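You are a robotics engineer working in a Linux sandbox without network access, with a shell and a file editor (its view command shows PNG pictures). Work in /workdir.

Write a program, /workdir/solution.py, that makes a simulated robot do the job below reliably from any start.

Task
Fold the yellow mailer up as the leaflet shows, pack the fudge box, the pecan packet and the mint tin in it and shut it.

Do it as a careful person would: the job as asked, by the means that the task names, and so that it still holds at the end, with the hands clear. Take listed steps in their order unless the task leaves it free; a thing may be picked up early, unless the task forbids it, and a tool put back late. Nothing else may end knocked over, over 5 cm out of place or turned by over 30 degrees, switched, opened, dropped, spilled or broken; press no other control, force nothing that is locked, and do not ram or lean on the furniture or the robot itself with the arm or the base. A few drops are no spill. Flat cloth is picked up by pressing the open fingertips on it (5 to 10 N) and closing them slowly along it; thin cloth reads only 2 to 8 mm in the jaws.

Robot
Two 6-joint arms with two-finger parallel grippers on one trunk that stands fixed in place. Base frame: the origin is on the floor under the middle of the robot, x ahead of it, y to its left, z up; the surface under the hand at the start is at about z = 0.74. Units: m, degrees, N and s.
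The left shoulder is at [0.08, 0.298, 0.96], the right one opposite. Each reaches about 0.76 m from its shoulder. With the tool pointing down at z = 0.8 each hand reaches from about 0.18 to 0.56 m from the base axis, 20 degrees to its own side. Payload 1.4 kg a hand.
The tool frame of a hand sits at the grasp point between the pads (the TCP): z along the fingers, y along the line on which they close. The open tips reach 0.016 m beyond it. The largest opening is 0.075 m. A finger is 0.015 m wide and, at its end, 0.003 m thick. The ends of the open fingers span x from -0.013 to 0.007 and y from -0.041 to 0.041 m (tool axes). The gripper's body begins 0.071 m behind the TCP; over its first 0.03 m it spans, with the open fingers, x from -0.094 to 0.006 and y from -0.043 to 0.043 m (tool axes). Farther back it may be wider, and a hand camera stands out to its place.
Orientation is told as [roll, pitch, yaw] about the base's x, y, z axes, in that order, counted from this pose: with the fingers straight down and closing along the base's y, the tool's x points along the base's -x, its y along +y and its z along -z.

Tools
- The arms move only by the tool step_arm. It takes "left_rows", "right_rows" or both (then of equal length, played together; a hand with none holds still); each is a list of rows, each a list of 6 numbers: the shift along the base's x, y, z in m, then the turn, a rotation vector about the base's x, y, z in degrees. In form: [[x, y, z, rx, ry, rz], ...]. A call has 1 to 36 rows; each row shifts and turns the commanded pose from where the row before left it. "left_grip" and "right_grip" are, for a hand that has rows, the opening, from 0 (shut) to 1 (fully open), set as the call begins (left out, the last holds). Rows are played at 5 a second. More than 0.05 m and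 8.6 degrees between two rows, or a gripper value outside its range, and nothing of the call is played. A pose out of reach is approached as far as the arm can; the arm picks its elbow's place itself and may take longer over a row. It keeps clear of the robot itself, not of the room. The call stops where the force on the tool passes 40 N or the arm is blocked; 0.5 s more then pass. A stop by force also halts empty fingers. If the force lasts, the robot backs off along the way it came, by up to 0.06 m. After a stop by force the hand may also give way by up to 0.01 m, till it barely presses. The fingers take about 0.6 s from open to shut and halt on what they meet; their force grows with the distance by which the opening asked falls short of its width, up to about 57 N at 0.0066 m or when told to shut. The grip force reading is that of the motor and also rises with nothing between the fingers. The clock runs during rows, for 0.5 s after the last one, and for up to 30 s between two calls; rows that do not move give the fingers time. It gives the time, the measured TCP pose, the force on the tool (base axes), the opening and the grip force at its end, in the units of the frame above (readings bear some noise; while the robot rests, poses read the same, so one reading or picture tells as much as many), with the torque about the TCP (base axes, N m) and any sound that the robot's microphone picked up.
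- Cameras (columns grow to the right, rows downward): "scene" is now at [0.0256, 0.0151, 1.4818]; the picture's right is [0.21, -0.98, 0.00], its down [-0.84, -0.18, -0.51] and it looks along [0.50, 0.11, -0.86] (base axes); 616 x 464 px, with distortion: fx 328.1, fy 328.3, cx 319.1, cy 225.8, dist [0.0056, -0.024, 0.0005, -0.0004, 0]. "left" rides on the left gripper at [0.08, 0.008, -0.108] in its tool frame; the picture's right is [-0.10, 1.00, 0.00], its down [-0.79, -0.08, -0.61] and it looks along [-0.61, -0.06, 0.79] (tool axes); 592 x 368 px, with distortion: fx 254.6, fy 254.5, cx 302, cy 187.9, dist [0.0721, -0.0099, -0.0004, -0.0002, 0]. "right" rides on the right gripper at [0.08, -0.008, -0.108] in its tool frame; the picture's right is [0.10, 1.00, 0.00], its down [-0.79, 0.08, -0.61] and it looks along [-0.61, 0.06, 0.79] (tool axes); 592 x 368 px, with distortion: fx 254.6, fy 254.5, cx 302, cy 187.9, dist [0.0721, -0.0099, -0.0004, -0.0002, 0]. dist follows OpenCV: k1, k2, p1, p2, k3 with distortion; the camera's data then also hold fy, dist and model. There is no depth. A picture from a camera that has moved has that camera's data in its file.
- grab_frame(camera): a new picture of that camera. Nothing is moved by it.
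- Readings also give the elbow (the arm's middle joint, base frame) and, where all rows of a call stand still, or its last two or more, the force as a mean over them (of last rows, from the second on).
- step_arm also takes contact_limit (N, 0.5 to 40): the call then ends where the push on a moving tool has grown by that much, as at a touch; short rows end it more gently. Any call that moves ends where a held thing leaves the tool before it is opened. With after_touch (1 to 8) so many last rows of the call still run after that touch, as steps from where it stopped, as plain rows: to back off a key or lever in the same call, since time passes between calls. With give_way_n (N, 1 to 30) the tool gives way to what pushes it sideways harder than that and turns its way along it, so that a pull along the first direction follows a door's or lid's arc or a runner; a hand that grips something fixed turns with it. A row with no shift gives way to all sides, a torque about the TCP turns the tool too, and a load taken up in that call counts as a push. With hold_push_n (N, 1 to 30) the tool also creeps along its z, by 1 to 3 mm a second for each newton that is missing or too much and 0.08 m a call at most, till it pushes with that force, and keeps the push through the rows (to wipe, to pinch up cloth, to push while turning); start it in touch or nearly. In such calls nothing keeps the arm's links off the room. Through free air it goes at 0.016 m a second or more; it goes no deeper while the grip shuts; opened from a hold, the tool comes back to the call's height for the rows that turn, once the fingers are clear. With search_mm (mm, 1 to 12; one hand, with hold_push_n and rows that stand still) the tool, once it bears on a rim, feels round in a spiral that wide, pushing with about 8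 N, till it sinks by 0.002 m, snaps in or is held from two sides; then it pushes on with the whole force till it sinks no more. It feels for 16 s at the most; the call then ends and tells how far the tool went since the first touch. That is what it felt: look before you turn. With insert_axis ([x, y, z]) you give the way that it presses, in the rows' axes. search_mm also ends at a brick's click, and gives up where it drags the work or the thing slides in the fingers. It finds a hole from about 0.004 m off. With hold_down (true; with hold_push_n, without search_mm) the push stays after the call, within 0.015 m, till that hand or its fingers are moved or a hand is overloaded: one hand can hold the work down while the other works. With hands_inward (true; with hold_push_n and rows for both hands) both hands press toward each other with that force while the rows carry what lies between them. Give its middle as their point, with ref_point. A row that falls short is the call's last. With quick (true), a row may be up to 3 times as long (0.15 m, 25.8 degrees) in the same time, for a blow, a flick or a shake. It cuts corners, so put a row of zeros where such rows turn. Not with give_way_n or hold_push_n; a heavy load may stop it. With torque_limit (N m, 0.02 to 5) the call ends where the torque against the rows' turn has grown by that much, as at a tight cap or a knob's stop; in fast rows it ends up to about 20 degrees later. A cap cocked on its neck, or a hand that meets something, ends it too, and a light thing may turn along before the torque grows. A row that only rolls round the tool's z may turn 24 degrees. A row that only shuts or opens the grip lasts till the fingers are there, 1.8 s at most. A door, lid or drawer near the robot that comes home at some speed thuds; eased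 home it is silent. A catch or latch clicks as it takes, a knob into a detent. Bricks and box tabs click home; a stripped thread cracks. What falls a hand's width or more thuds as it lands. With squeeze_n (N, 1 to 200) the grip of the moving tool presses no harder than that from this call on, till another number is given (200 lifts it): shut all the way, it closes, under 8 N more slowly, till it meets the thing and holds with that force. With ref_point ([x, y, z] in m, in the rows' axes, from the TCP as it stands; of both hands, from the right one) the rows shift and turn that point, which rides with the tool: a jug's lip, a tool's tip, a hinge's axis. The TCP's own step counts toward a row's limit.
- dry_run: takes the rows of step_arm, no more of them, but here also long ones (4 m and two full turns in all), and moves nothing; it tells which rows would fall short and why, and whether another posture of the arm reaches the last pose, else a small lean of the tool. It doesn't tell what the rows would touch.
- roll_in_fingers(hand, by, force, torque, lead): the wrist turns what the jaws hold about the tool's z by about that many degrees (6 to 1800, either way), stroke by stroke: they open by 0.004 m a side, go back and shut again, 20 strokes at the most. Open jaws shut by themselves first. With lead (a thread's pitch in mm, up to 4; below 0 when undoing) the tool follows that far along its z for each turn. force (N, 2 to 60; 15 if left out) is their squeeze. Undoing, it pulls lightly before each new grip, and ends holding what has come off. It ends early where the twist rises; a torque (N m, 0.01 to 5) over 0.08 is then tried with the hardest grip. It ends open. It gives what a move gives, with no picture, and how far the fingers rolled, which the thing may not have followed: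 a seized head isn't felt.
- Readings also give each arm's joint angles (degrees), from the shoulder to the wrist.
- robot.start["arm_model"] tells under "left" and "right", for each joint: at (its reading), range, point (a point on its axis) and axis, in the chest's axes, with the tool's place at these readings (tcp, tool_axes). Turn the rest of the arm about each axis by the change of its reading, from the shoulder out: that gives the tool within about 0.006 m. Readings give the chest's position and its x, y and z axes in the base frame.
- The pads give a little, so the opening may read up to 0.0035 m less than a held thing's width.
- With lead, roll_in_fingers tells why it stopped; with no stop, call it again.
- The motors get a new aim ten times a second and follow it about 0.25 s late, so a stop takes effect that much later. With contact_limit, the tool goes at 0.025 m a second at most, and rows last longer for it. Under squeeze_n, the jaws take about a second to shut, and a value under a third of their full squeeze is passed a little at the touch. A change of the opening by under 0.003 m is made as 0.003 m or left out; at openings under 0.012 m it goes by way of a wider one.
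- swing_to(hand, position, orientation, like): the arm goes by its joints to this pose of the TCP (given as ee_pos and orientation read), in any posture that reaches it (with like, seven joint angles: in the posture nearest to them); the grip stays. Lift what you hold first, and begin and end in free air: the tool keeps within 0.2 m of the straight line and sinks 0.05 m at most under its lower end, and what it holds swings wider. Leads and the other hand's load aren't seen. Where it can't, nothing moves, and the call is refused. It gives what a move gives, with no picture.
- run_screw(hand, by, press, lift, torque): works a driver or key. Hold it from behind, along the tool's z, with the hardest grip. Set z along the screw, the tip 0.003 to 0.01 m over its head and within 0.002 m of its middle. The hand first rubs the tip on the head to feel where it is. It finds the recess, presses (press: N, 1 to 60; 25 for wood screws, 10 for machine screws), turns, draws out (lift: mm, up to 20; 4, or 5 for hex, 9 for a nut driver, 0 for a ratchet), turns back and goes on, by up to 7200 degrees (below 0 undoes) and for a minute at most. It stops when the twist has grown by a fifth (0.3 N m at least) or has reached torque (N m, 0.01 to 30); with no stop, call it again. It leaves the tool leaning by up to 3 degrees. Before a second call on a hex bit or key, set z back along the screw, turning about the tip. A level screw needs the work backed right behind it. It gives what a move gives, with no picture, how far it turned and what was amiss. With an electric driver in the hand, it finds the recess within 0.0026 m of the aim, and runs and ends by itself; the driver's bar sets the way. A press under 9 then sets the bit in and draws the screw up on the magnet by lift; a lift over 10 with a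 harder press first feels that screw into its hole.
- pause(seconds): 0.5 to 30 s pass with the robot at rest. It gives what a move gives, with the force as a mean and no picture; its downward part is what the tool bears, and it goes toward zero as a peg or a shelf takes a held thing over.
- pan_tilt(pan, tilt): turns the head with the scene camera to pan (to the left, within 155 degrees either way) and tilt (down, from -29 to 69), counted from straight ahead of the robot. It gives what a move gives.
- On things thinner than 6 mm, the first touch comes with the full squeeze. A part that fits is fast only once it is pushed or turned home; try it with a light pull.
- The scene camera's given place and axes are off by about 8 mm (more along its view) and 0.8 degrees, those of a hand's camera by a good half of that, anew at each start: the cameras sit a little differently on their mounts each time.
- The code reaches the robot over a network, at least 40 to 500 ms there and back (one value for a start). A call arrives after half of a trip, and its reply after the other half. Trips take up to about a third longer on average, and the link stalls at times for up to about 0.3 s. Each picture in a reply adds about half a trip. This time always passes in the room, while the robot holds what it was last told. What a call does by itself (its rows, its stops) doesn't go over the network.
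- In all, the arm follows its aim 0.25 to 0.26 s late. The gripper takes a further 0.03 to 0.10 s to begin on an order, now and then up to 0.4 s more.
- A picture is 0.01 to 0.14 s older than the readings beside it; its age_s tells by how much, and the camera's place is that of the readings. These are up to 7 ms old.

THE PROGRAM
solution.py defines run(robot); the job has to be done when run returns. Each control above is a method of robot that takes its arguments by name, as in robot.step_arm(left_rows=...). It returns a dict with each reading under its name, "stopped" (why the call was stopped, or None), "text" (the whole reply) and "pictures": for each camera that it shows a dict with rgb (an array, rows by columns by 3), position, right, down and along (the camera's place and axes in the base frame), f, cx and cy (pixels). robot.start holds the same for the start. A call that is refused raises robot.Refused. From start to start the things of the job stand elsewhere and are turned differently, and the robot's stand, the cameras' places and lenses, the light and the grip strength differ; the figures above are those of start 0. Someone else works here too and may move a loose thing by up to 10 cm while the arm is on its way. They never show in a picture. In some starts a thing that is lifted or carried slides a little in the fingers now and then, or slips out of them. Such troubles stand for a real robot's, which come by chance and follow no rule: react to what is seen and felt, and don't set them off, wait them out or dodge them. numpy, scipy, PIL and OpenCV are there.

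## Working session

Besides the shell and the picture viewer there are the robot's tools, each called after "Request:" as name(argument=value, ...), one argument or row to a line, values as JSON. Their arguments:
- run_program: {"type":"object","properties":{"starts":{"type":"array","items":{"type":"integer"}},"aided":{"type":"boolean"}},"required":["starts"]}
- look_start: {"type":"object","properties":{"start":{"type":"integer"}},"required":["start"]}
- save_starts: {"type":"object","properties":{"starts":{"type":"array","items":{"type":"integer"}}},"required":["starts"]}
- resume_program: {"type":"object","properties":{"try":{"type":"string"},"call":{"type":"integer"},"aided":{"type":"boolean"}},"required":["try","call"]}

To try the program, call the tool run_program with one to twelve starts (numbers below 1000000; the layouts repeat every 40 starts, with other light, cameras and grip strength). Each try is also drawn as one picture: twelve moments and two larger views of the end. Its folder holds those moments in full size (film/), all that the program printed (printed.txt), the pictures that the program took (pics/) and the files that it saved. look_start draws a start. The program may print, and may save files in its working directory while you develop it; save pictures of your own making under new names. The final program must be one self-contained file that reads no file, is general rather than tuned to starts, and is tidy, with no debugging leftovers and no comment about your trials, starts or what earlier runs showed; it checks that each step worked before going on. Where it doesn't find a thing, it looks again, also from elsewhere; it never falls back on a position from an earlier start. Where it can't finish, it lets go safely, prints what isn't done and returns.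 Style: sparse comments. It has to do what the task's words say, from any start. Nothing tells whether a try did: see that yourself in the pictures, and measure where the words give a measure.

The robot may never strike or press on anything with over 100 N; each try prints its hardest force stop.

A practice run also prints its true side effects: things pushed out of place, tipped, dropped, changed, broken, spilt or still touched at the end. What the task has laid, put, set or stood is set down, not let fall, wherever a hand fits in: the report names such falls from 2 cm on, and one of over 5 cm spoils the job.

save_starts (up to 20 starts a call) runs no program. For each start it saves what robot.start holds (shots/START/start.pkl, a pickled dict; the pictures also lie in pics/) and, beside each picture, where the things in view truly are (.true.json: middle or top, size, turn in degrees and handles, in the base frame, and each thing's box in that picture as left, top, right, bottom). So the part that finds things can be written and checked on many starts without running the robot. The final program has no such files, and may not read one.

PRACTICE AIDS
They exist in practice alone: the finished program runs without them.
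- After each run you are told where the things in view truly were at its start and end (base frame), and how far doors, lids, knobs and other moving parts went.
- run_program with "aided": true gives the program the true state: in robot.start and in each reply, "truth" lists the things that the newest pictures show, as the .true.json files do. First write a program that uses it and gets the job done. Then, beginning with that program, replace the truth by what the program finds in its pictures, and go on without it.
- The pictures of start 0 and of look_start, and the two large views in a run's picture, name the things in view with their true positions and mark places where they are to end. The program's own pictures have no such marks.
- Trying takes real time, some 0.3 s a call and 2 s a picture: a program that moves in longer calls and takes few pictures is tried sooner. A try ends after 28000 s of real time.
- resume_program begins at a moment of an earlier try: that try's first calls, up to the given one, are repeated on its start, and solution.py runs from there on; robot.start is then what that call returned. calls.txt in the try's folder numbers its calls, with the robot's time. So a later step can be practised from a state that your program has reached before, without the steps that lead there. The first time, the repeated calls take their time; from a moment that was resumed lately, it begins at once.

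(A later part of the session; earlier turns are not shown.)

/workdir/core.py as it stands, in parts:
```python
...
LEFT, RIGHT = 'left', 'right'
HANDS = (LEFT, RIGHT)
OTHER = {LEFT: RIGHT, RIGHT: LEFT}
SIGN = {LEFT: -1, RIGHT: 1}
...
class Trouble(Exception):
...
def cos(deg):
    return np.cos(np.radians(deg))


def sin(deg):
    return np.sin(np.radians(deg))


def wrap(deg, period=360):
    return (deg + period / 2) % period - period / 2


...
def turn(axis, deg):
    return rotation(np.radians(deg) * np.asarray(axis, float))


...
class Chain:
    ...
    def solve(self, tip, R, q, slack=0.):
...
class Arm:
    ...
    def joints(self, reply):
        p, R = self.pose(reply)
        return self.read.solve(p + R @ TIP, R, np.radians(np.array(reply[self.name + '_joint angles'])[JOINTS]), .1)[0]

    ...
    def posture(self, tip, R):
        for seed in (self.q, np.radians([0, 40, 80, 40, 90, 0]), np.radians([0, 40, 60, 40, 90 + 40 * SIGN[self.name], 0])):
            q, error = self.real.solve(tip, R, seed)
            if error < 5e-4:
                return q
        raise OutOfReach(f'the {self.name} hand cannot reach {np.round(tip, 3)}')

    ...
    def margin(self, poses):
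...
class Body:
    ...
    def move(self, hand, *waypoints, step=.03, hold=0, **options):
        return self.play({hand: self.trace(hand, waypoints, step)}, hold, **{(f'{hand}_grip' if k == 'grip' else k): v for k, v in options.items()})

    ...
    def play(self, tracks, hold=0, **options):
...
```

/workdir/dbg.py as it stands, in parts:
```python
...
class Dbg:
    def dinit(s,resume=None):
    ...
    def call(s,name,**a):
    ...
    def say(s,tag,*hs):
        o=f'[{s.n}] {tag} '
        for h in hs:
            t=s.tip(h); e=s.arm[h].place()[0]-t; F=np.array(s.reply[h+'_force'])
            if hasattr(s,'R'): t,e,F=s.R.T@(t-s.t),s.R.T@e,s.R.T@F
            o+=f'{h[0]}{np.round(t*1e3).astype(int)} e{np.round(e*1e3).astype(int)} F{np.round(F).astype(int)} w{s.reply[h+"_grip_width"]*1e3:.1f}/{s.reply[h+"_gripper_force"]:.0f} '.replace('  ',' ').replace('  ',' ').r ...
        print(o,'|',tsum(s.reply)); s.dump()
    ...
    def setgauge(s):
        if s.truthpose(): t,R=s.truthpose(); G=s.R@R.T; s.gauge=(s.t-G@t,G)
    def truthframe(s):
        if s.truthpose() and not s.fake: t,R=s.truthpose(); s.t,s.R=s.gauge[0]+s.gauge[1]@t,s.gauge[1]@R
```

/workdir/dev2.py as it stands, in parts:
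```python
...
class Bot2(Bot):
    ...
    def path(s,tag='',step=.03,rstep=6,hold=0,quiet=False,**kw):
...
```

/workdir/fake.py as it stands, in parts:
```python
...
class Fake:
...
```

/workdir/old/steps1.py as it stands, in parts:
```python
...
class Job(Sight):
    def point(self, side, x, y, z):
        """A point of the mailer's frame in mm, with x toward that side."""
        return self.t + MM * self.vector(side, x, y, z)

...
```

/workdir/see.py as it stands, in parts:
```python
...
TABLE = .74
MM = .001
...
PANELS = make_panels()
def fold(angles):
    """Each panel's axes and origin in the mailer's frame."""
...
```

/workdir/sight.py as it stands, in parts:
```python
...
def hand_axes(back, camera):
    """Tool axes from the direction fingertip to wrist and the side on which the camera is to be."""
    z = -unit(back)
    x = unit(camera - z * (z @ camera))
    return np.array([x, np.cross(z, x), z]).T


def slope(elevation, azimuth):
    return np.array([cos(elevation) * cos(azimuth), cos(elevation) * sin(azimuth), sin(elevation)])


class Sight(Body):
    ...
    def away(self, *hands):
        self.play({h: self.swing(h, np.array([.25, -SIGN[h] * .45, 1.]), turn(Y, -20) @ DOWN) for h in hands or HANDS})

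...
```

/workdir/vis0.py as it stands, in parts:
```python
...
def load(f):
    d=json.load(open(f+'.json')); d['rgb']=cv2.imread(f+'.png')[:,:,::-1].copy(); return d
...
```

View /workdir/tmp/m.png

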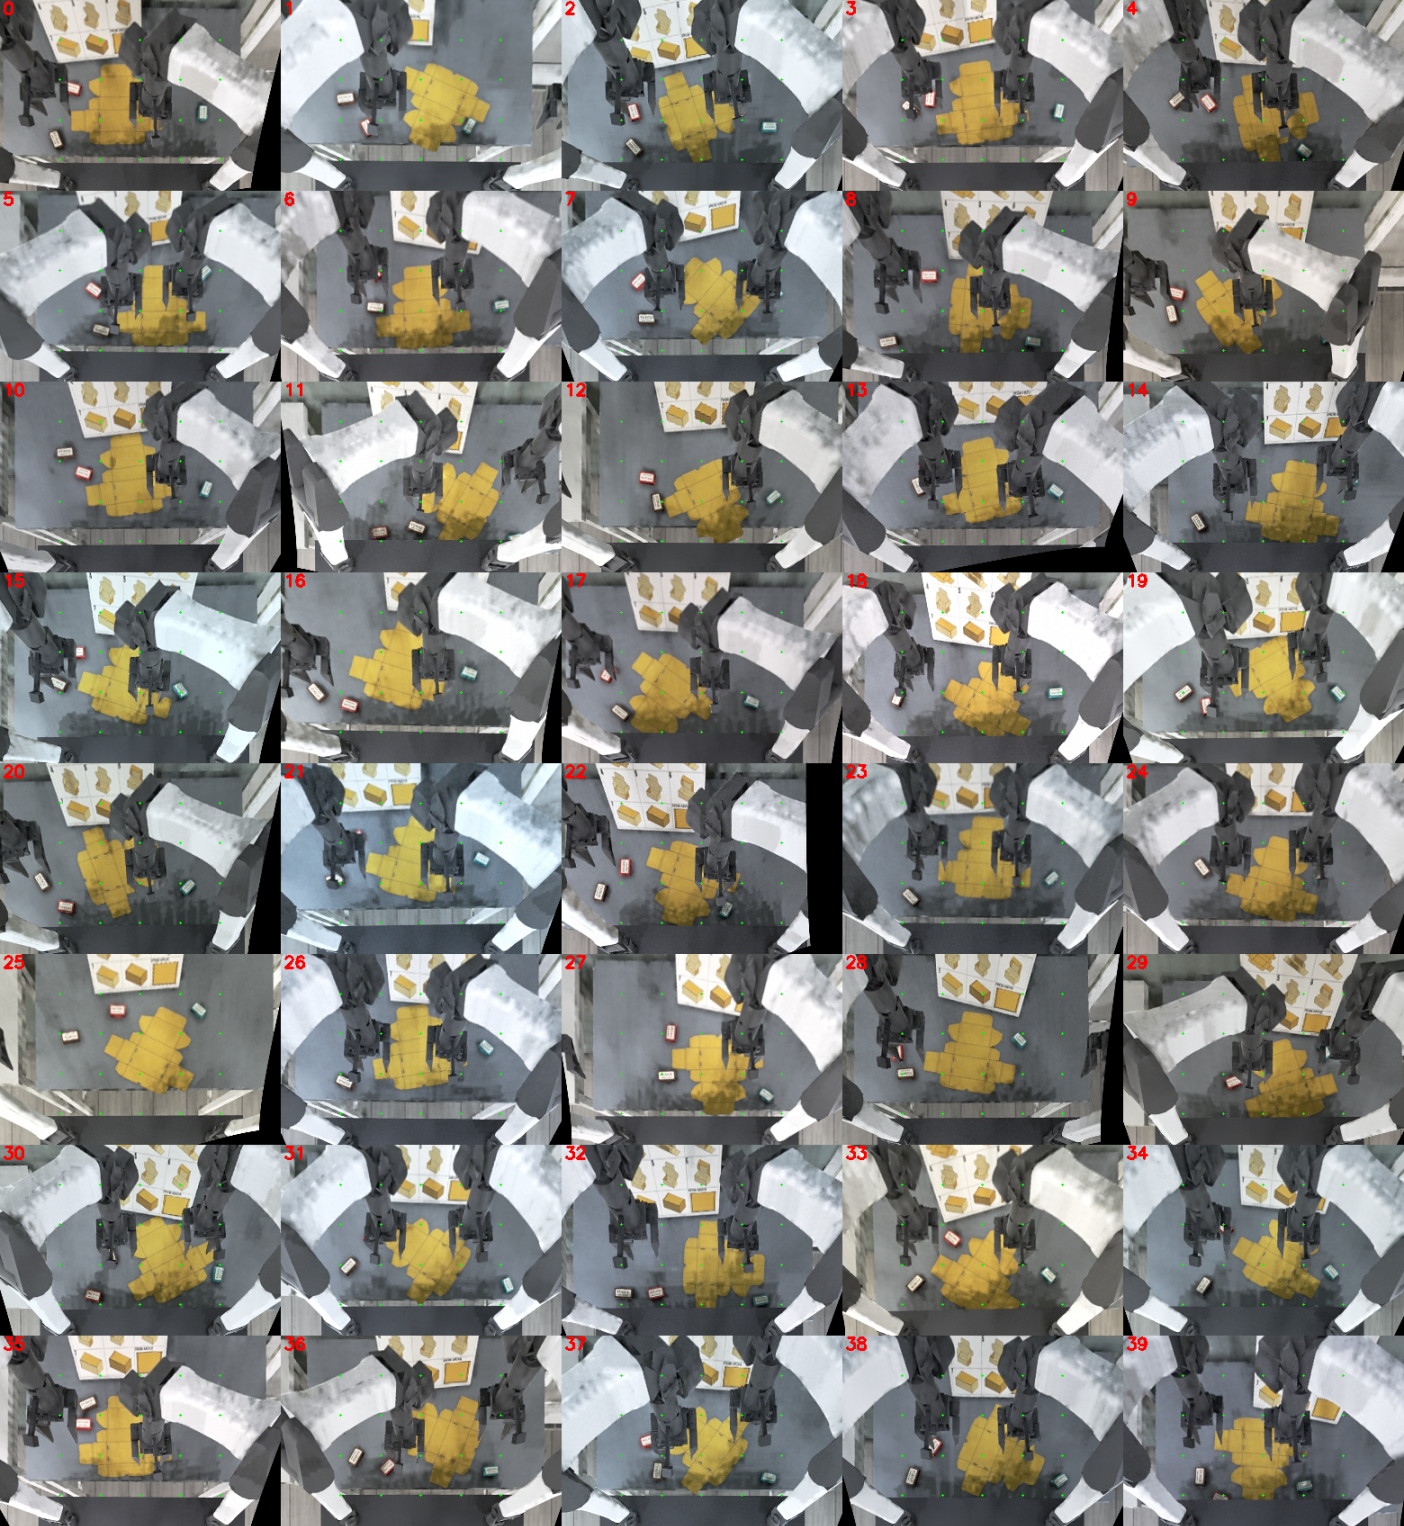

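```bash
cd /workdir; cat > steps.py <<'E'
from sight import *

END = {'back': 1, 'front': -1}
FACING = {'back': 0, 'front': 180}
EAR, LINER = .0483, .0629
WALL_WAY = (32, 0, 55), (30, 15, 52), (27, 30, 48), (22, 45, 36), (16, 60, 22), (11, 75, 10), (7, 90, 0), (2, 115, -3), (-3, 147, -10)


def laid(x, y, yaw):
    """The mailer's frame for a place on the table; at yaw 0 its lid points away from the robot."""
    return np.array([x, y, TABLE]), turn(Z, yaw - 90)


def within(frame, pose):
    return frame[0] + frame[1] @ pose[0], frame[1] @ pose[1]


def between(stages, steps):
    stages = np.array(stages, float)
    for a, b in zip(stages, stages[1:]):
        n = int(np.abs((b - a) / steps).max()) + 1
        yield from (a + (b - a) * k / n for k in range(1, n + 1))


def ear_grip(side, wall, up, bent, lean=28, camera=1):
    """The pinch on an ear in the mailer's frame, with its wall and itself folded by these angles."""
    s, end = SIGN[side], END[wall]
    R, t = fold({wall: up, f'{side} {wall} ear': bent})[f'{side} {wall} ear']
    return MM * (t + R @ [s * 119, end * (84 + lean / 6), 0]), hand_axes(R @ [s * cos(lean), end * sin(lean), 0], R @ [0, -end * camera, 0])


def wall_grip(up, x, camera, lean=0):
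    """The pinch on the front wall's upper edge in the mailer's frame."""
    R, t = fold({'front': up})['front']
    return MM * (t + R @ [x, -95, 0]), hand_axes(R @ [sin(lean), -cos(lean), 0], camera * X)


def span_pose(hinge, inward, camera, lean, roll, width, push=0):
    """Open jaws across a flat panel: one fingertip stays just behind its crease and bears the push."""
    T = turn(np.cross(Z, inward), roll)
    lever = T @ inward * (width / 2 + .0015)
    tip = hinge + .0015 * inward + (.0007 + .006 * sin(abs(lean))) * Z - lever
    return tip, T @ hand_axes(Z * cos(lean) + camera * sin(lean), camera), np.r_[-push * Z, np.cross(lever, -push * Z)]


class Job(Sight):
    def point(self, side, x, y, z):
        """A point of the mailer's frame in mm, with x toward that side."""
        return self.t + MM * self.vector(side, x, y, z)

    def vector(self, side, x, y, z):
        return self.R @ [SIGN[side] * x, y, z]

    def axes(self, side, elevation, azimuth, camera=(0, -1, 0)):
        return hand_axes(self.vector(side, *slope(elevation, azimuth)), self.vector(side, *camera))

    def placed(self, pose):
        return within((self.t, self.R), pose)

    def lay(self, near=0):
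        return np.array([*self.t[:2], near + wrap(self.yaw() + 90 - near)])

    def width(self, hand):
        return self.reply[hand + '_grip_width']

    def hover(self, hand, tip, R, width=0, above=.04):
        self.play({hand: self.swing(hand, tip + above * Z, R)}, **{hand + '_grip': width / .075})

    def lift(self, hand, *shifts):
        self.arm[hand].q = self.arm[hand].joints(self.reply)
        self.move(hand, (None, None, 0 * Z), *[(self.tip(hand) + shift,) for shift in shifts])

    def release(self, hand, width=.03, back=.05):
        self.move(hand, (None, None, 0 * Z), hold=1)
        self.move(hand, (None,), grip=width / .075, hold=3)
        tip, R = self.arm[hand].place()
        self.move(hand, (tip - back * R[:, 2],))

    def span(self, hand, place, length, top=36):
        """Catches a flat panel's edge with one finger and rolls it up, so that it stays raised a little."""
        wide = min(.075, length + .016)
        behind, level = (wide - length) / 2, -np.degrees(.0035 / wide)
        place = place[0] + behind * place[1], *place[1:]
        tip, R, _ = span_pose(*place, level, wide)
        self.hover(hand, tip, R, wide, .08)
        self.move(hand, (tip + .011 * Z,), step=.02, hold=1)
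        self.move(hand, span_pose(*place, level, wide, 1), span_pose(*place, level, wide, 12), step=.004, hold=1)
        held = 0
        for _ in range(5):
            self.move(hand, span_pose(*place, level, length + behind, 12), step=.002, hold=6, grip=(length - .012) / .075, squeeze_n=8)
            width = self.width(hand)
            self.say('caught', hand)
            self.move(hand, *[span_pose(*place, a, width, 12) for a in np.linspace(0, top, 6)], step=.01)
            self.say('rolled', hand)
            held += self.reply[hand + '_gripper_force'] > 2
            self.move(hand, span_pose(*place, top, wide, 12), grip=wide / .075, step=.01, hold=2)
            if held == 2:
                break
            self.move(hand, span_pose(*place, level, wide, 12), step=.01, hold=1)
        self.lift(hand, .012 * Z, .06 * Z - .03 * place[1])
        self.say('spanned', hand)

    def plan_span(self, side, wall):
        """The best margin, hand and place for spanning that ear."""
        plans = []
        for hand in HANDS:
            for camera in (-1, 1):
                for lean in (0, 8, -8, 16):
                    place = self.point(side, 90, END[wall] * 82, 0), self.vector(side, -1, 0, 0), self.vector(side, 0, camera, 0), lean
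                    poses = [span_pose(*place, roll, .04) for roll in (-3, 18, 36)]
                    poses.append((poses[-1][0] + .05 * Z, poses[-1][1]))
                    plans.append((min(self.arm[hand].margin(poses), 25) - abs(lean) / 4, hand, place))
        return max(plans, key=lambda plan: plan[0])

    def take_ear(self, hand, side, wall, lean=28, camera=1):
        """Raises an ear if need be, brings one finger under it and pinches it."""
        ear = f'{side} {wall} ear'
        if self.angles[ear] < 12:
            _, spanner, place = self.plan_span(side, wall)
            self.away(OTHER[spanner])
            self.span(spanner, place, EAR)
            if spanner != hand:
                self.away(spanner)
            self.locate()
        raised = self.angles[ear]
        tip, R = self.placed(ear_grip(side, wall, 0, 55, lean, camera))
        out, across = self.vector(side, 1, 0, 0), self.vector(side, -sin(55), 0, cos(55))
        low = self.point(side, 90 + 48 * cos(raised), 0, max(2, 48 * sin(raised) - 15)) - .019 * cos(55) * out + .0225 * across
        start = tip + out * ((low - tip) @ out) + Z * (low - tip)[2] if raised < 36 else tip
        way = self.vector(side, *slope(np.clip(2.2 * (raised - 20), 0, 55), 0))
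        self.hover(hand, start + .03 * way, R, .045, .04)
        self.move(hand, (start + .03 * way,), (start,), step=.008, hold=1)
        self.say('scooped', hand)
        self.move(hand, (tip,), grip=0, squeeze_n=200, step=.003, hold=4)
        self.say('pinched', hand)
        return self.width(hand) > .001

    def pinch(self, hand, tip, R, width=.04):
        self.hover(hand, tip - .04 * R[:, 2], R, width, .02)
        self.move(hand, (tip - .04 * R[:, 2],), (tip,), step=.01, hold=1)
        self.move(hand, (None,), grip=0, squeeze_n=200, hold=4)
        self.say('pinched', hand)
        return self.width(hand) > .001

    def carry(self, hand, grip, stages, push=0):
        """Leads the pinched mailer through stages: x, y, yaw and the angles that the grip takes."""
        steps = [.02, .02, 6, 6, 6][:len(stages[0])]
        self.move(hand, *[(*within(laid(*s[:3]), grip(*s[3:])), -push * Z) for s in between(stages, steps)], hold=1)
        self.t, self.R = laid(*stages[-1][:3])

    def outline(self):
        frames = fold(self.angles)
        return MM * np.concatenate([frames[name][1] + panel[3] @ frames[name][0].T for name, panel in PANELS.items()])

    def lane(self, yaw, x, outline):
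        """The place nearest to x at which the mailer, so turned, is clear of the robot and the leaflet."""
        reach = outline @ laid(0, 0, yaw)[1][0]
        return min(max(x, .12 - reach.min()), self.leaflet - .015 - reach.max())

    def plan_carry(self, hand, grip, goal):
        """How much of the way to the goal would be left and its cost, and the stages that this hand can lead it through."""
        here, outline, arm, plans = self.lay(), self.outline(), self.arm[hand], []
        try:
            first = arm.posture(*self.placed(grip))
        except OutOfReach:
            return (np.inf, 0), []
        for swing in (goal[2] - here[2]) % 360 - np.array([0, 360]):
            for x, y in ((.38, 0), (.34, 0), (.36, .05), (.36, -.05)):
                yaws = np.linspace(here[2], here[2] + swing, int(abs(swing) / 15) + 2)
                stages = [here, *[(self.lane(yaw, x, outline), y, yaw) for yaw in yaws], (*goal[:2], yaws[-1])]
                q, least, done = first, 20, [here]
                for stage in between(stages, (.04, .04, 15)):
                    q, error = arm.real.solve(*within(laid(*stage), grip), q)
                    room = arm.room(q) if error < 5e-4 else 0
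                    if room < 7:
                        break
                    least = min(least, room)
                    done.append(stage)
                left = abs(wrap(done[-1][2] - goal[2])) + 400 * np.linalg.norm(done[-1][:2] - goal[:2])
                plans.append(((round(left / 5), abs(swing) / 20 + 40 * abs(y) - least), done))
        return min(plans, key=lambda plan: plan[0])

    def wall_start(self, hand, wall):
        yaw = FACING[wall] - SIGN[hand] * WALL_WAY[0][0]
        return np.array([self.lane(yaw, .44 if wall == 'front' else .39, self.outline()), .02 * SIGN[hand], yaw])

    def lead_by_ear(self):
        """Takes the flat blank by a front ear toward the place from which the front wall is raised."""
        plans = []
        for side in HANDS:
            if self.angles[f'{OTHER[side]} front ear'] > 12 or self.angles[f'{side} front ear'] < 12 and self.plan_span(side, 'front')[0] < 3:
                continue
            goal = self.wall_start(OTHER[side], 'front')
            for hand in HANDS:
                for lean in (0, -15, 15):
                    for camera in (1, -1):
                        poses = [self.placed(ear_grip(side, 'front', 0, bent, lean, camera)) for bent in (50, 70, 85)]
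                        poses.insert(0, (poses[0][0] + self.vector(side, .035, 0, .03), poses[0][1]))
                        if self.arm[hand].margin(poses) > 5:
                            plans.append((*self.plan_carry(hand, ear_grip(side, 'front', 0, 85, lean, camera), goal), hand, side, lean, camera))
        score, stages, hand, side, lean, camera = min(plans, key=lambda plan: plan[0])
        print(score, np.round(stages[-1], 2), hand, side, lean, camera)
        self.take_ear(hand, side, 'front', lean, camera)
        self.carry(hand, lambda bent: ear_grip(side, 'front', 0, bent, lean, camera), [(*stages[0], 55), *[(*stage, 85) for stage in stages]])
        self.say('led', hand)
        self.release(hand, .04)
        self.away(hand)
        self.locate()
        return OTHER[side]

    def raise_wall(self, hand, wall, end):
        """By one of its ears, bends the wall that is farther from the robot well over and brings it back."""
        side, s = hand if wall == 'back' else OTHER[hand], SIGN[hand]
        self.take_ear(hand, side, wall)
        start = self.lay(FACING[wall])
        stages = [(*start, 0, 55)] + [(np.interp(up, [30, 90], [start[0], .42]), s * np.interp(up, [0, 90], [.02, .04]), FACING[wall] - s * yaw, up, bent) for yaw, up, bent in WALL_WAY[1:]]
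        grip = lambda up, bent: ear_grip(side, wall, up, bent)
        self.carry(hand, grip, stages, 2)
        self.say('top', hand)
        self.carry(hand, grip, [*stages[:-4:-1], end], 0)
        self.say('back', hand)

    def turn_round(self):
        """Takes the mailer by its front wall and turns its lid away from the robot."""
        up, plans = self.angles['front'], []
        for next_hand in HANDS:
            for hand in HANDS:
                for x, camera in ((35, 1), (-35, -1), (35, -1), (-35, 1)):
                    plans.append((*self.plan_carry(hand, wall_grip(up, x, camera), self.wall_start(next_hand, 'back')), hand, x, camera, next_hand))
        score, stages, hand, x, camera, next_hand = min(plans, key=lambda plan: plan[0])
        print(score, np.round(stages[-1], 2), hand, x, camera, next_hand)
        self.pinch(hand, *self.placed(wall_grip(up, x, camera)))
        self.carry(hand, lambda: wall_grip(up, x, camera), stages)
        self.say('turned', hand)
        self.release(hand, .04)
        self.away(hand)
        self.locate()
        return next_hand

    def sweep(self, hand, wall):
        """Pushes an ear in with the fingertips, as far as its crease goes."""
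        s, end, up = SIGN[hand], END[wall], self.angles[wall]

        def pose(bent, gap=0):
            R, t = fold({wall: up, f'{hand} {wall} ear': bent})[f'{hand} {wall} ear']
            tip = MM * (t + R @ [s * 124, end * 70, -4 - gap])
            return self.t + self.R @ tip, self.axes(hand, 55, end * np.interp(bent, [0, 140], [10, -20]), (-1, -.6, .8))
        tip, R = pose(0, 16)
        self.hover(hand, tip + self.vector(hand, .045, 0, 0), R, 0, .07)
        self.move(hand, (tip + self.vector(hand, .045, 0, .005),), (tip,), step=.015)
        self.say('behind', hand)
        self.move(hand, *map(pose, range(0, 91, 10)), step=.01)
        self.say('90', hand)
        self.move(hand, *map(pose, range(100, 151, 10)), step=.01, hold=1)
        self.say('swept', hand)
        self.move(hand, pose(120, 6), (self.point(hand, 125, end * 18, 30),), (self.point(hand, 160, end * 18, 90),), step=.02)
        self.say('out', hand)
E
python3 - <<'E'
s=open('/workdir/dbg.py').read()
s+='''    def locate(s):
        s.call('grab_frame',camera='scene'); s.truthframe(); s.truthangles()
    def truthangles(s):
        if not hasattr(s,'angles'): s.angles={n:0. for n in NAMES.values()}
        if not s.fake:
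            for t in s.reply.get('truth',[]):
                if t['name'][14:] in NAMES: s.angles[NAMES[t['name'][14:]]]=t['now']
NAMES={'front wall':'front','back wall':'back','lid':'lid','tuck flap':'flap'}
for h in HANDS: NAMES.update({f'{h} front ear':f'{h} front ear',f'{h} back ear':f'{h} back ear',f'{h} outer wall':f'{h} wall',f'{h} wall top':f'{h} rim',f'{h} inner wall':f'{h} liner',f'{h} lid wing':f'{h} wing'})
'''
open('/workdir/dbg.py','w').write(s)
E
cat > solution.py <<'E'
import sys; sys.path.insert(0,'/workdir')
from dbg import *
from steps import *
class B(Dbg,Job):
    pass
def run(robot):
    b=B(robot); b.dinit(('023',25)); b.setgauge(); b.leaflet=.70; b.locate()
    h=b.lead_by_ear()
    if b.fake: b.angles[f'{OTHER[h]} front ear']=42
    b.raise_wall(h,'front',(.42,0,180,82,0)); b.release(h); b.away(h); b.locate()
    if b.fake: b.angles['front']=80
    h=b.turn_round()
    b.raise_wall(h,'back',(.40,0,0,75,0)); b.locate()
    if b.fake: b.angles['back']=75
    k=OTHER[h]
    b.carry(h,lambda a,e:ear_grip(h,'back',a,e),[(*b.lay(),75,0),(*b.lay(),76,0)],6); b.locate(); b.say('held',h)
    b.span(k,(b.point(k,165.1,-25,0),b.vector(k,-1,0,0),b.vector(k,0,-1,0),8),LINER); b.locate()
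    b.sweep(k,'back'); b.locate()
    b.sweep(k,'front'); b.locate()
E
time python3 fake.py | grep -v '^\[' | tail
```

```text
(20, np.float64(-3.6364719484284347)) [   0.38    0.05 -140.53] left left -15 -1Traceback (most recent call last):
  File "/workdir/fake.py", line 28, in <module>
    os.chdir('/workdir/tmp'); f=Fake(int(sys.argv[1]) if len(sys.argv)>1 else 0); runpy.run_path('/workdir/solution.py')['run'](f); print('ok t',f.t)
                                                                                  ~~~~~~~~~~~~~~~~~~~~~~~~~~~~~~~~~~~~~~~~~~~~~^^^
  File "/workdir/solution.py", line 10, in run
    b.raise_wall(h,'front',(.42,0,180,82,0)); b.release(h); b.away(h); b.locate()
    ~~~~~~~~~~~~^^^^^^^^^^^^^^^^^^^^^^^^^^^^
  File "/workdir/steps.py", line 214, in raise_wall
    self.take_ear(hand, side, wall)
    ~~~~~~~~~~~~~^^^^^^^^^^^^^^^^^^
  File "/workdir/steps.py", line 131, in take_ear
    self.hover(hand, start + .03 * way, R, .045, .04)
    ~~~~~~~~~~^^^^^^^^^^^^^^^^^^^^^^^^^^^^^^^^^^^^^^^
  File "/workdir/steps.py", line 67, in hover
    self.play({hand: self.swing(hand, tip + above * Z, R)}, **{hand + '_grip': width / .075})
                     ~~~~~~~~~~^^^^^^^^^^^^^^^^^^^^^^^^^^
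  File "/workdir/core.py", line 189, in swing
    goal = arm.posture(tip, R)
  File "/workdir/core.py", line 121, in posture
    raise OutOfReach(f'the {self.name} hand cannot reach {np.round(tip, 3)}')
core.OutOfReach: the right hand cannot reach [0.528 0.009 0.828]

real	0m2.261s
user	0m2.304s
sys	0m0.055s
```

```bash
cd /workdir; python3 - <<'E'
s=open('steps.py').read()
a=s.index("    def lead_by_ear(self"); b=s.index("    def sweep(self")
s=s[:a]+'''    def sides(self, wall):
        """The ears by which this wall may be taken: the other one has to stay flat."""
        return [side for side in HANDS if self.angles[f'{OTHER[side]} {wall} ear'] < 8]

    def hands(self, wall):
        return [side if wall == 'back' else OTHER[side] for side in self.sides(wall)]

    def ear_room(self, hand, side, wall, lean=28, camera=1, bends=(50,)):
        poses = [self.placed(ear_grip(side, wall, 0, bent, lean, camera)) for bent in bends]
        room = self.arm[hand].margin([(poses[0][0] + self.vector(side, .035, 0, .03), poses[0][1]), *poses])
        if room < 3 or self.angles[f'{side} {wall} ear'] > 12:
            return room
        on_table = self.point(side, 150, END[wall] * 82, 0)[0] > self.leaflet - .43
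        return min(room, self.plan_span(side, wall)[0] + 2) if on_table else -1

    def wall_way(self, hand, wall):
        start, goal, s = self.lay(FACING[wall]), self.wall_start(hand, wall), SIGN[hand]
        way = [(np.interp(up, [30, 90], [goal[0], .42]), s * np.interp(up, [0, 90], [.02, .04]), FACING[wall] - s * yaw, up, bent) for yaw, up, bent in WALL_WAY]
        return [(*start, 0, 55), *way[int(np.abs((start - goal) / [.02, .02, 8]).max() < 1):]]

    def ready_hand(self, wall):
        """The hand that can raise this wall from where the mailer lies."""
        for hand in self.hands(wall):
            side, way = hand if wall == 'back' else OTHER[hand], self.wall_way(hand, wall)
            poses = [within(laid(*s[:3]), ear_grip(side, wall, *s[3:])) for s in between(way, (.04, .04, 15, 15, 15))]
            if abs(way[0][2] - way[1][2]) < 40 and self.ear_room(hand, side, wall) > 6 and self.arm[hand].margin(poses) > 4:
                return hand

    def lead_by_ear(self):
        """Takes the flat blank by an ear toward a place from which the front wall is raised."""
        plans = []
        for wall in END:
            for side in self.sides(wall):
                for hand in HANDS:
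                    for lean, camera in ((0, 1), (0, -1), (-18, 1), (-18, -1), (18, 1), (18, -1)):
                        if self.ear_room(hand, side, wall, lean, camera, (50, 70, 85)) > 5:
                            for next_hand in [OTHER[side]] if wall == 'front' else self.hands('front'):
                                plan = self.plan_carry(hand, ear_grip(side, wall, 0, 85, lean, camera), self.wall_start(next_hand, 'front'))
                                plans.append((*plan, hand, side, wall, lean, camera))
        if not plans:
            raise Trouble('no ear of the mailer is within reach')
        score, stages, hand, side, wall, lean, camera = min(plans, key=lambda plan: plan[0])
        self.note('lead', score, np.round(stages[-1], 2), hand, side, wall, lean, camera)
        self.take_ear(hand, side, wall, lean, camera)
        self.carry(hand, lambda bent: ear_grip(side, wall, 0, bent, lean, camera), [(*stages[0], 55), *[(*stage, 85) for stage in stages]])
        self.angles[f'{side} {wall} ear'] = 42
        self.let_go(hand)

    def let_go(self, hand):
        self.say('let go', hand)
        self.release(hand, .04)
        self.away(hand)
        self.locate()

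    def raise_wall(self, hand, wall, end):
        """By one of its ears, bends the wall that is farther from the robot well over and brings it back."""
        side = hand if wall == 'back' else OTHER[hand]
        self.take_ear(hand, side, wall)
        stages = self.wall_way(hand, wall)
        grip = lambda up, bent: ear_grip(side, wall, up, bent)
        self.carry(hand, grip, stages, 2)
        self.say('top', hand)
        self.carry(hand, grip, [*stages[:-4:-1], end], 0)
        self.angles.update({wall: end[3], f'{side} {wall} ear': 8})
        self.say('back', hand)

    def turn_round(self):
        """Takes the mailer by its front wall and turns its lid away from the robot."""
        up, plans = self.angles['front'], []
        for next_hand in self.hands('back'):
            for hand in HANDS:
                for x, camera in ((35, 1), (-35, -1), (35, -1), (-35, 1)):
                    plans.append((*self.plan_carry(hand, wall_grip(up, x, camera), self.wall_start(next_hand, 'back')), hand, x, camera))
        score, stages, hand, x, camera = min(plans, key=lambda plan: plan[0])
        self.note('turn', score, np.round(stages[-1], 2), hand, x, camera)
        self.pinch(hand, *self.placed(wall_grip(up, x, camera)))
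        self.carry(hand, lambda: wall_grip(up, x, camera), stages)
        self.let_go(hand)

'''+s[b:]
open('steps.py','w').write(s)
s=open('dbg.py').read()
s=s.replace("    def locate(s):","    def note(s,*a): print(*[np.round(np.array(x,float),2) if isinstance(x,(tuple,np.ndarray)) else x for x in a])\n    def locate(s):")
open('dbg.py','w').write(s)
E
cat > tmp/plansim.py <<'E'
import sys; sys.path.insert(0,'/workdir')
from dbg import *
from steps import *
import json,time
from fake import Fake
LEAF={25:.80,29:.60,18:.63,30:.63,32:.63,33:.63,39:.63,1:.76,10:.72,12:.72,13:.73,21:.75,26:.72,27:.7,28:.74,35:.74,19:.72,7:.72}
class P(Job):
    def note(s,*a): s.o+=f' {a[0]}:{a[1][0]:.0f}{a[3][0]}'+(f'{a[4][0]}{a[5][0]}' if a[0]=='lead' else '')
    def say(s,*a): pass
    def locate(s): pass
    def take_ear(s,*a): pass
    def pinch(s,*a): pass
    def let_go(s,h): pass
    def move(s,*a,**k): pass
for st in map(int,sys.argv[1:]) if sys.argv[1:] else range(40):
    t0=time.time(); b=P(Fake(st)); b.o=''; b.leaflet=LEAF.get(st,.67); b.angles={n:0. for n in NAMES.values()}
    for f in glob.glob(f'/workdir/shots/{st}/pics/*scene*.true.json'):
        j=json.load(open(f)); j=j if isinstance(j,list) else j['things']; m=[t for t in j if t['name']=='yellow mailer'][0]
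    b.t,b.R=laid(*m['centre'][:2],m['yaw']+90)
    try:
        for i in range(5):
            h=b.ready_hand('front')
            if h: break
            b.lead_by_ear()
        else: raise Trouble('loop')
        b.raise_wall(h,'front',(.42,0,180,80,0)); b.o+=' F'+h[0]
        for i in range(5):
            b.turn_round()
            h=b.ready_hand('back')
            if h: break
        else: raise Trouble('loop')
        b.o+=' B'+h[0]
    except Trouble as e: b.o+=' !! '+str(e)
    print(st,b.o,f'{time.time()-t0:.0f}s',flush=True)
E
(python3 tmp/plansim.py $(seq 0 19) > tmp/a.txt & python3 tmp/plansim.py $(seq 20 39) > tmp/b.txt; wait); paste tmp/a.txt tmp/b.txt | column -t -s$'\t'
```

```text
bash: column: command not found
```

```bash
cd /workdir; paste -d'|' tmp/a.txt tmp/b.txt
```

```text
0  lead:7rrb lead:0lrb lead:0lrb lead:0lrb lead:0lrb !! loop 12s|20  lead:0rrb lead:0lrb lead:0lrb lead:0lrb lead:0lrb !! loop 12s
1  lead:0rlb lead:0rlb lead:0rlb lead:0rlb lead:0rlb !! loop 12s|21  lead:20rrf lead:0lrb Fl turn:32l turn:32l turn:32l turn:32l turn:32l !! loop 5s
2  lead:10rrb Fl turn:33l turn:33l turn:33l turn:33l turn:33l !! loop 2s|22  lead:0rlb lead:0rlb lead:0rlb lead:0rlb lead:0rlb !! loop 12s
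3  lead:20rrf lead:0lrb Fl turn:33l turn:33l turn:33l turn:33l turn:33l !! loop 4s|23  lead:16llf lead:0rlb Fr turn:33l turn:33l turn:33l turn:33l turn:33l !! loop 5s
4  !! no ear of the mailer is within reach 1s|24  lead:7llb lead:0rlb lead:0rlb lead:0rlb lead:0rlb !! loop 11s
5  lead:7llb lead:0rlb lead:0rlb lead:0rlb lead:0rlb !! loop 12s|25  lead:20llf lead:0rlb Fr turn:32l turn:32l turn:32l turn:32l turn:32l !! loop 4s
6  lead:7rrb lead:0lrb lead:0lrb lead:0lrb lead:0lrb !! loop 12s|26  lead:16llf lead:0rlb Fr turn:32l turn:32l turn:32l turn:32l turn:32l !! loop 5s
7  lead:0rlb lead:0rlb lead:0rlb lead:0rlb lead:0rlb !! loop 13s|27  lead:0rlb lead:0rlb lead:0rlb lead:0rlb lead:0rlb !! loop 11s
8  !! no ear of the mailer is within reach 1s|28  lead:7llb lead:0rlb lead:0rlb lead:0rlb lead:0rlb !! loop 12s
9  lead:0rrb lead:0lrb lead:0lrb lead:0lrb lead:0lrb !! loop 11s|29  lead:0rlb lead:0rlb lead:0rlb lead:0rlb lead:0rlb !! loop 12s
10  lead:20rrf lead:0lrb Fl turn:32l turn:32l turn:32l turn:32l turn:32l !! loop 5s|30  lead:0rlb lead:0rlb lead:0rlb lead:0rlb lead:0rlb !! loop 13s
11  lead:19llb !! no ear of the mailer is within reach 2s|31  lead:0rlb lead:0rlb lead:0rlb lead:0rlb lead:0rlb !! loop 13s
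12  lead:0rlb lead:0rlb lead:0rlb lead:0rlb lead:0rlb !! loop 12s|32  !! no ear of the mailer is within reach 1s
13  lead:19llf lead:0rlb Fr turn:32l turn:32l turn:32l turn:32l turn:32l !! loop 5s|33  lead:7llb lead:0rlb lead:0rlb lead:0rlb lead:0rlb !! loop 10s
14  lead:7llb lead:0rlb lead:0rlb lead:0rlb lead:0rlb !! loop 12s|34  lead:7rrb lead:0lrb lead:0lrb lead:0lrb lead:0lrb !! loop 11s
15  lead:7llb lead:0rlb lead:0rlb lead:0rlb lead:0rlb !! loop 12s|35  lead:7llb lead:0rlb lead:0rlb lead:0rlb lead:0rlb !! loop 11s
16  lead:7llb lead:0rlb lead:0rlb lead:0rlb lead:0rlb !! loop 11s|36  lead:0rlb lead:0rlb lead:0rlb lead:0rlb lead:0rlb !! loop 12s
17  Fr turn:33l turn:33l turn:33l turn:33l turn:33l !! loop 2s|37  lead:0rlb lead:0rlb lead:0rlb lead:0rlb lead:0rlb !! loop 12s
18  lead:7llb lead:0rlb lead:0rlb lead:0rlb lead:0rlb !! loop 10s|38  Fl turn:33l turn:33l turn:33l turn:33l turn:33l !! loop 2s
19  lead:0rlb lead:0rlb lead:0rlb lead:0rlb lead:0rlb !! loop 12s|39  lead:0rlb lead:0rlb lead:0rlb lead:0rlb lead:0rlb !! loop 13s
```

```bash
cd /workdir; cat > tmp/chk.py <<'E'
import sys; sys.path.insert(0,'/workdir')
from dbg import *
from steps import *
from fake import Fake
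b=Job(Fake(0)); b.leaflet=.67; b.angles={n:0. for n in NAMES.values()}
for yaw in (25,32,40,50,60):
  for y in (-.06,-.02,.03,.08):
    o=''
    for x in (.30,.34,.38,.41,.44):
        b.t,b.R=laid(x,y,yaw); b.angles['left back ear']=30
        p=b.plan_span(LEFT,'back')
        o+=f' | {b.ear_room(LEFT,LEFT,"back"):3.0f} {p[0]:3.0f}{p[1][0]}'
    print(yaw,y,o)
E
python3 tmp/chk.py
```

```text
25 -0.06  |  41  25r |  41  23r |  41  21r |  35  21r |  28   4r
25 -0.02  |  41  23r |  41  21r |  36  15r |  29  -1l |  22  -1l
25 0.03  |  40  15r |  34   8l |  27   2l |  22  -1l |  14  -1l
25 0.08  |  31  20l |  26  16l |  19  12l |  13   7l |   5   0l
32 -0.06  |  35  25r |  41  23r |  41  23r |  41  21r |  41  17r
32 -0.02  |  33  23r |  41  21r |  41  21r |  41   7r |  39  -1l
32 0.03  |  35  21r |  41   5l |  40  -0l |  35  -1l |  30  -1l
32 0.08  |  36  16l |  35  14l |  30   9l |  26   4l |  21  -1l
40 -0.06  |  18  25r |  33  25r |  41  23r |  41  21r |  41  21r
40 -0.02  |  16  23r |  32  23r |  41  21r |  41  21r |  41   1r
40 0.03  |  18  19r |  33  17r |  41   2l |  41  -1l |  41  -1l
40 0.08  |  24  14l |  39  11l |  42   6l |  40   1l |  36  -1l
50 -0.06  |  -2  23r |  13  23r |  29  23r |  40  21r |  44  21r
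50 -0.02  |  -6  23r |  10  23r |  26  21r |  38  21r |  42  -1l
50 0.03  |  -4  18r |  11  21r |  27  16r |  39  -1l |  41  -1l
50 0.08  |   3  16l |  17  11l |  32   7l |  41   2l |  41  -1l
60 -0.06  | -18  14r |  -4  23r |  11  21r |  22  21r |  34  16r
60 -0.02  | -25  14r |  -9  23r |   7  21r |  18  20r |  30  -1l
60 0.03  | -26  13l | -10  21r |   6  14r |  18  -1l |  30  -1l
60 0.08  | -19   9l |  -5  12l |  10   6l |  21   1l |  33  -1l
```

```bash
cd /workdir; python3 - <<'E'
s=open('steps.py').read()
a=s.index("def ear_grip("); b=s.index("def span_pose(")
s=s[:a]+'''class Flap:
    """A panel as something to take hold of: a point of its crease, the ways out from it and along it, and its length."""

    def __init__(self, panel, side, crease, out, along, length):
        self.panel, self.side, self.length = panel, side, MM * length
        self.crease, self.out, self.along = MM * np.r_[crease, 0], out, along
        self.parent = PANELS[panel][0]

    def grip(self, bent, up=0, lean=28, camera=1):
        """The pinch on it in the mailer's frame, with itself and its parent folded by these angles."""
        R, t = fold({self.parent: up, self.panel: bent})[self.panel]
        tip = self.crease + (self.length - .019) * self.out + MM * (2 + lean / 6) * self.along
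        return MM * t + R @ tip, hand_axes(R @ (self.out * cos(lean) + self.along * sin(lean)), -camera * R @ self.along)


EARS = {(side, wall): Flap(f'{side} {wall} ear', side, (90 * s, 82 * end), s * X, end * Y, 48.3) for side, s in SIGN.items() for wall, end in END.items()}
FRONTS = [Flap('front', side, (38 * s, -54), -Y, s * X, 65) for side, s in SIGN.items()]
LINERS = {side: Flap(side + ' liner', side, (165.1 * s, -27), s * X, Y, 62.9) for side, s in SIGN.items()}


'''+s[b:]
s=s.replace("EAR, LINER = .0483, .0629\n","").replace("WALL_WAY = (32, 0, 55), (30, 15, 52), (27, 30, 48)","WALL_WAY = (35, 0, 55), (32, 15, 52), (28, 30, 48)")
a=s.index("    def plan_span(self"); b=s.index("    def pinch(self")
s=s[:a]+'''    def span_place(self, flap, camera, lean):
        return self.t + self.R @ flap.crease, -self.R @ flap.out, camera * self.R @ flap.along, lean

    def plan_span(self, flap):
        """The best margin, hand and place for spanning that panel."""
        plans = []
        for hand in HANDS:
            for camera in (-1, 1):
                for lean in (0, 8, -8, 16):
                    place = self.span_place(flap, camera, lean)
                    poses = [span_pose(*place, roll, flap.length - .012) for roll in (-3, 18, 36)]
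                    poses.append((poses[-1][0] + .05 * Z, poses[-1][1]))
                    plans.append((min(self.arm[hand].margin(poses), 25) - abs(lean) / 4, hand, place))
        return max(plans, key=lambda plan: plan[0])

    def first_bend(self, flap):
        """The angle at which a panel is pinched: the hand has to clear the table."""
        return max(self.angles[flap.panel], 22 if self.angles.get(flap.parent, 0) > 25 else 55)

    def take(self, hand, flap, lean=28, camera=1):
        """Raises a panel if need be, brings one finger under it and pinches it."""
        up = self.angles.get(flap.parent, 0)
        if up < 25 and self.angles[flap.panel] < 12:
            _, spanner, place = self.plan_span(flap)
            self.away(OTHER[spanner])
            self.span(spanner, place, flap.length)
            if spanner != hand:
                self.away(spanner)
            self.locate()
        raised = self.angles[flap.panel]
        tip, R = self.placed(flap.grip(self.first_bend(flap), up, lean, camera))
        if up > 25 or raised > 36:
            return self.pinch(hand, tip, R, .045)
        out = self.R @ flap.out
        edge = self.t + self.R @ flap.crease + flap.length * (out * cos(raised) + Z * sin(raised))
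        middle = edge - .019 * (out * cos(55) + Z * sin(55)) + .0225 * (Z * cos(55) - out * sin(55))
        start = tip + out * ((middle - tip) @ out) + Z * (max(middle[2], TABLE + .015) - tip[2])
        way = out + Z * max(0, raised - 20) / 23
        self.hover(hand, start + .03 * way, R, .045, .04)
        self.move(hand, (start + .03 * way,), (start,), step=.008, hold=1)
        self.say('scooped', hand)
        self.move(hand, (tip,), grip=0, squeeze_n=200, step=.003, hold=4)
        self.say('pinched', hand)
        return self.width(hand) > .001

'''+s[b:]
a=s.index("    def wall_start(self"); b=s.index("    def sweep(self")
s=s[:a]+'''    def wall_start(self, hand, wall):
        yaw = FACING[wall] - SIGN[hand] * WALL_WAY[0][0]
        return np.array([self.lane(yaw, .42 if wall == 'front' else .39, self.outline()), .06 * SIGN[hand], yaw])

    def ears(self, wall):
        """The ear by which each hand may raise this wall; its other ear has to stay flat."""
        sides = [side for side in HANDS if self.angles[f'{OTHER[side]} {wall} ear'] < 8]
        return {side if wall == 'back' else OTHER[side]: EARS[side, wall] for side in sides}

    def flap_room(self, hand, flap, lean=28, camera=1, bends=()):
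        up = self.angles.get(flap.parent, 0)
        poses = [self.placed(flap.grip(bent, up, lean, camera)) for bent in (self.first_bend(flap), *bends)]
        room = self.arm[hand].margin([(poses[0][0] - .04 * poses[0][1][:, 2] + .02 * Z, poses[0][1]), *poses])
        if room < 3 or up > 25 or self.angles[flap.panel] > 12:
            return room
        on_table = (self.t + self.R @ (flap.crease + (flap.length + .012) * flap.out))[0] > self.leaflet - .43
        return min(room, self.plan_span(flap)[0] + 2) if on_table else -1

    def wall_way(self, hand, wall):
        start, goal, s, now = self.lay(FACING[wall]), self.wall_start(hand, wall), SIGN[hand], self.angles[wall]
        way = [(np.interp(up, [30, 90], [goal[0], .42]), s * np.interp(up, [0, 90], [.06, .04]), FACING[wall] - s * yaw, up, bent) for yaw, up, bent in WALL_WAY]
        return [(*start, now, self.first_bend(self.ears(wall)[hand])), *[stage for stage in way if stage[3] > now - 5]]

    def ready_hand(self, wall):
        """The hand that can raise this wall from where the mailer lies."""
        for hand, ear in self.ears(wall).items():
            way = self.wall_way(hand, wall)
            poses = [within(laid(*s[:3]), ear.grip(s[4], s[3])) for s in between(way, (.04, .04, 15, 15, 15))]
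            if abs(way[0][2] - way[1][2]) < 40 and self.flap_room(hand, ear) > 6 and self.arm[hand].margin(poses) > 4:
                return hand

    def lead(self, wall):
        """Takes the mailer by a flap toward a place from which this wall is raised."""
        plans = []
        flaps = [*FRONTS, *self.ears('back').values(), *self.ears('front').values()] if self.angles['front'] < 25 else FRONTS
        for flap in flaps:
            goals = [self.wall_start(hand, wall) for hand, ear in self.ears(wall).items() if flap.parent != wall or flap is ear]
            cost = 6 * (flap.panel == 'front') + 8 * (self.angles[flap.panel] < 12)
            for hand in HANDS:
                for lean in (0, -18, 18):
                    for camera in (1, -1):
                        if self.flap_room(hand, flap, lean, camera, (70, 85)) > 5:
                            for goal in goals:
                                (left, effort), stages = self.plan_carry(hand, flap.grip(85, 0, lean, camera), goal)
                                plans.append(((left, effort + cost), stages, hand, flap, lean, camera))
        if not plans:
            raise Trouble('no flap of the mailer is within reach')
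        score, stages, hand, flap, lean, camera = min(plans, key=lambda plan: plan[0])
        self.note('lead', score, np.round(stages[-1], 2), hand, flap.panel, lean, camera)
        self.take(hand, flap, lean, camera)
        self.carry(hand, lambda bent: flap.grip(bent, 0, lean, camera), [(*stages[0], self.first_bend(flap)), *[(*stage, 85) for stage in stages]])
        self.angles[flap.panel] = max(self.angles[flap.panel], 42)
        self.let_go(hand)

    def let_go(self, hand):
        self.say('let go', hand)
        self.release(hand, .04)
        self.away(hand)
        self.locate()

    def raise_wall(self, wall):
        """By one of its ears, bends a wall well over and brings it back; the hand keeps hold."""
        for _ in range(5):
            hand = self.ready_hand(wall)
            if hand:
                break
            self.lead(wall)
        else:
            raise Trouble('the mailer could not be turned')
        ear, s = self.ears(wall)[hand], SIGN[hand]
        self.take(hand, ear)
        stages = self.wall_way(hand, wall)
        grip = lambda up, bent: ear.grip(bent, up)
        self.carry(hand, grip, stages, 2)
        self.say('top', hand)
        self.carry(hand, grip, [*stages[:-4:-1], (.40, -.06 * s, 180 - 15 * s, 82, 0) if wall == 'front' else (.40, 0, 0, 75, 0)], 0)
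        self.angles.update({wall: 80 if wall == 'front' else 75, ear.panel: 5})
        self.say('back', hand)
        return hand

'''+s[b:]
open('steps.py','w').write(s)
s=open('tmp/plansim.py').read()
s=s.replace("s.o+=f' {a[0]}:{a[1][0]:.0f}{a[3][0]}'+(f'{a[4][0]}{a[5][0]}' if a[0]=='lead' else '')","s.o+=f' {a[1][0]:.0f}{a[3][0]}:'+''.join(w[0] for w in a[4].split())").replace("take_ear","take")
a=s.index("        for i in range(5):"); b=s.index("    except Trouble")
s=s[:a]+"        h=b.raise_wall('front'); b.o+=' F'+h[0]; h=b.raise_wall('back'); b.o+=' B'+h[0]\n"+s[b:]
open('tmp/plansim.py','w').write(s)
E
(python3 tmp/plansim.py $(seq 0 19) > tmp/a.txt & python3 tmp/plansim.py $(seq 20 39) > tmp/b.txt; wait); paste -d'|' tmp/a.txt tmp/b.txt
```

```text
0  9r:rbe 0l:rbe Fr 19r:f 0r:f Br 9s|20  0r:rbe Fl 0l:f Br 7s
1  0r:lbe Fr 0r:f Bl 4s|21  17r:rfe 0l:rbe Fl 0l:f Br 7s
2  0r:rbe Fl 0l:f Br 5s|22  0r:lbe Fr 0r:f Bl 4s
3  0r:f Fl 0l:f Br 5s|23  17l:lfe 0r:lfe Fr 0r:f Bl 8s
4  0l:f Fl 0l:f Br 4s|24  9l:lbe 0r:lbe Fl 19l:f 0r:f Bl 8s
5  9l:lbe 0r:lbe Fl 19l:f 0r:f Bl 8s|25  22l:lfe 0r:lbe Fr 0r:f Bl 5s
6  9r:rbe 0l:rbe Fr 19r:f 0r:f Br 9s|26  18r:rfe 0l:rbe Fl 0l:f Br 8s
7  0r:lbe Fr 0r:f Bl 7s|27  0r:lbe Fl 19l:f 0r:f Bl 5s
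8  0l:f Fl 0l:f Br 4s|28  9l:lbe 0r:lbe Fl 19l:f 0r:f Bl 10s
9  0r:rbe Fl 0l:f Br 5s|29  0r:lbe Fr 6r:f Bl 5s
10  18r:rfe 0l:rbe Fl 0l:f Br 9s|30  0r:lbe Fr 0r:f Bl 5s
11  0r:f Fl 0l:f Br 5s|31  0r:lbe Fr 0r:f Bl 7s
12  0r:lbe Fl 19l:f 0r:f Bl 6s|32  0l:f Fl 0l:f Br 4s
13  17r:rfe 0l:rbe Fl 0l:f Br 7s|33  0r:rbe Fl 0l:f Br 4s
14  9l:lbe 0r:lbe Fl 19l:f 0r:f Bl 9s|34  0r:f Fl 0l:f Br 6s
15  8r:rfe Fl 0l:f Br 6s|35  9r:rbe 0l:rbe Fr 19r:f 0r:f Br 9s
16  9l:lbe 0r:lbe Fl 19l:f 0r:f Bl 12s|36  0r:lbe Fr 0r:f Bl 7s
17  Fr 0r:f Bl 1s|37  0r:lbe Fr 0r:f Bl 7s
18  9l:lbe 0r:lbe Fl 21l:f 0r:f Bl 8s|38  Fl 0l:f Br 1s
19  0r:lbe Fl 19l:f 0r:f Bl 6s|39  0r:lbe Fr 0r:f Bl 5s
```

```bash
cd /workdir; cat > solution.py <<'E'
import sys; sys.path.insert(0,'/workdir')
from dbg import *
from steps import *
class B(Dbg,Job):
    pass
def run(robot):
    b=B(robot); b.dinit(('023',25)); b.setgauge(); b.leaflet=.70; b.locate()
    b.let_go(b.raise_wall('front'))
    h=b.raise_wall('back'); b.locate()
    k=OTHER[h]
    b.carry(h,lambda a:EARS[h,'back'].grip(0,a),[(*b.lay(),75),(*b.lay(),76)],6); b.locate(); b.say('held',h)
    b.span(k,b.span_place(LINERS[k],-1,8),LINERS[k].length); b.locate()
    b.sweep(k,'back'); b.locate()
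    b.sweep(k,'front'); b.locate()
E
time python3 fake.py | grep -v '^\[' | tail
```

```text
lead [ 0.   14.56] [   0.42   -0.06 -145.  ] right front -18 1Traceback (most recent call last):
  File "/workdir/fake.py", line 28, in <module>
    os.chdir('/workdir/tmp'); f=Fake(int(sys.argv[1]) if len(sys.argv)>1 else 0); runpy.run_path('/workdir/solution.py')['run'](f); print('ok t',f.t)
                                                                                  ~~~~~~~~~~~~~~~~~~~~~~~~~~~~~~~~~~~~~~~~~~~~~^^^
  File "/workdir/solution.py", line 8, in run
    b.let_go(b.raise_wall('front'))
             ~~~~~~~~~~~~^^^^^^^^^
  File "/workdir/steps.py", line 265, in raise_wall
    self.lead(wall)
    ~~~~~~~~~^^^^^^
  File "/workdir/steps.py", line 251, in lead
    self.let_go(hand)
    ~~~~~~~~~~~^^^^^^
  File "/workdir/steps.py", line 255, in let_go
    self.release(hand, .04)
    ~~~~~~~~~~~~^^^^^^^^^^^
  File "/workdir/steps.py", line 83, in release
    self.move(hand, (tip - back * R[:, 2],))
    ~~~~~~~~~^^^^^^^^^^^^^^^^^^^^^^^^^^^^^^^
  File "/workdir/core.py", line 184, in move
    return self.play({hand: self.trace(hand, waypoints, step)}, hold, **{(f'{hand}_grip' if k == 'grip' else k): v for k, v in options.items()})
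                            ~~~~~~~~~~^^^^^^^^^^^^^^^^^^^^^^^
  File "/workdir/core.py", line 178, in trace
    raise OutOfReach(f'the {hand} hand cannot reach {np.round(goal[0], 3)}')
core.OutOfReach: the right hand cannot reach [ 0.483 -0.042  0.835]

real	0m6.338s
user	0m6.234s
sys	0m0.107s
```

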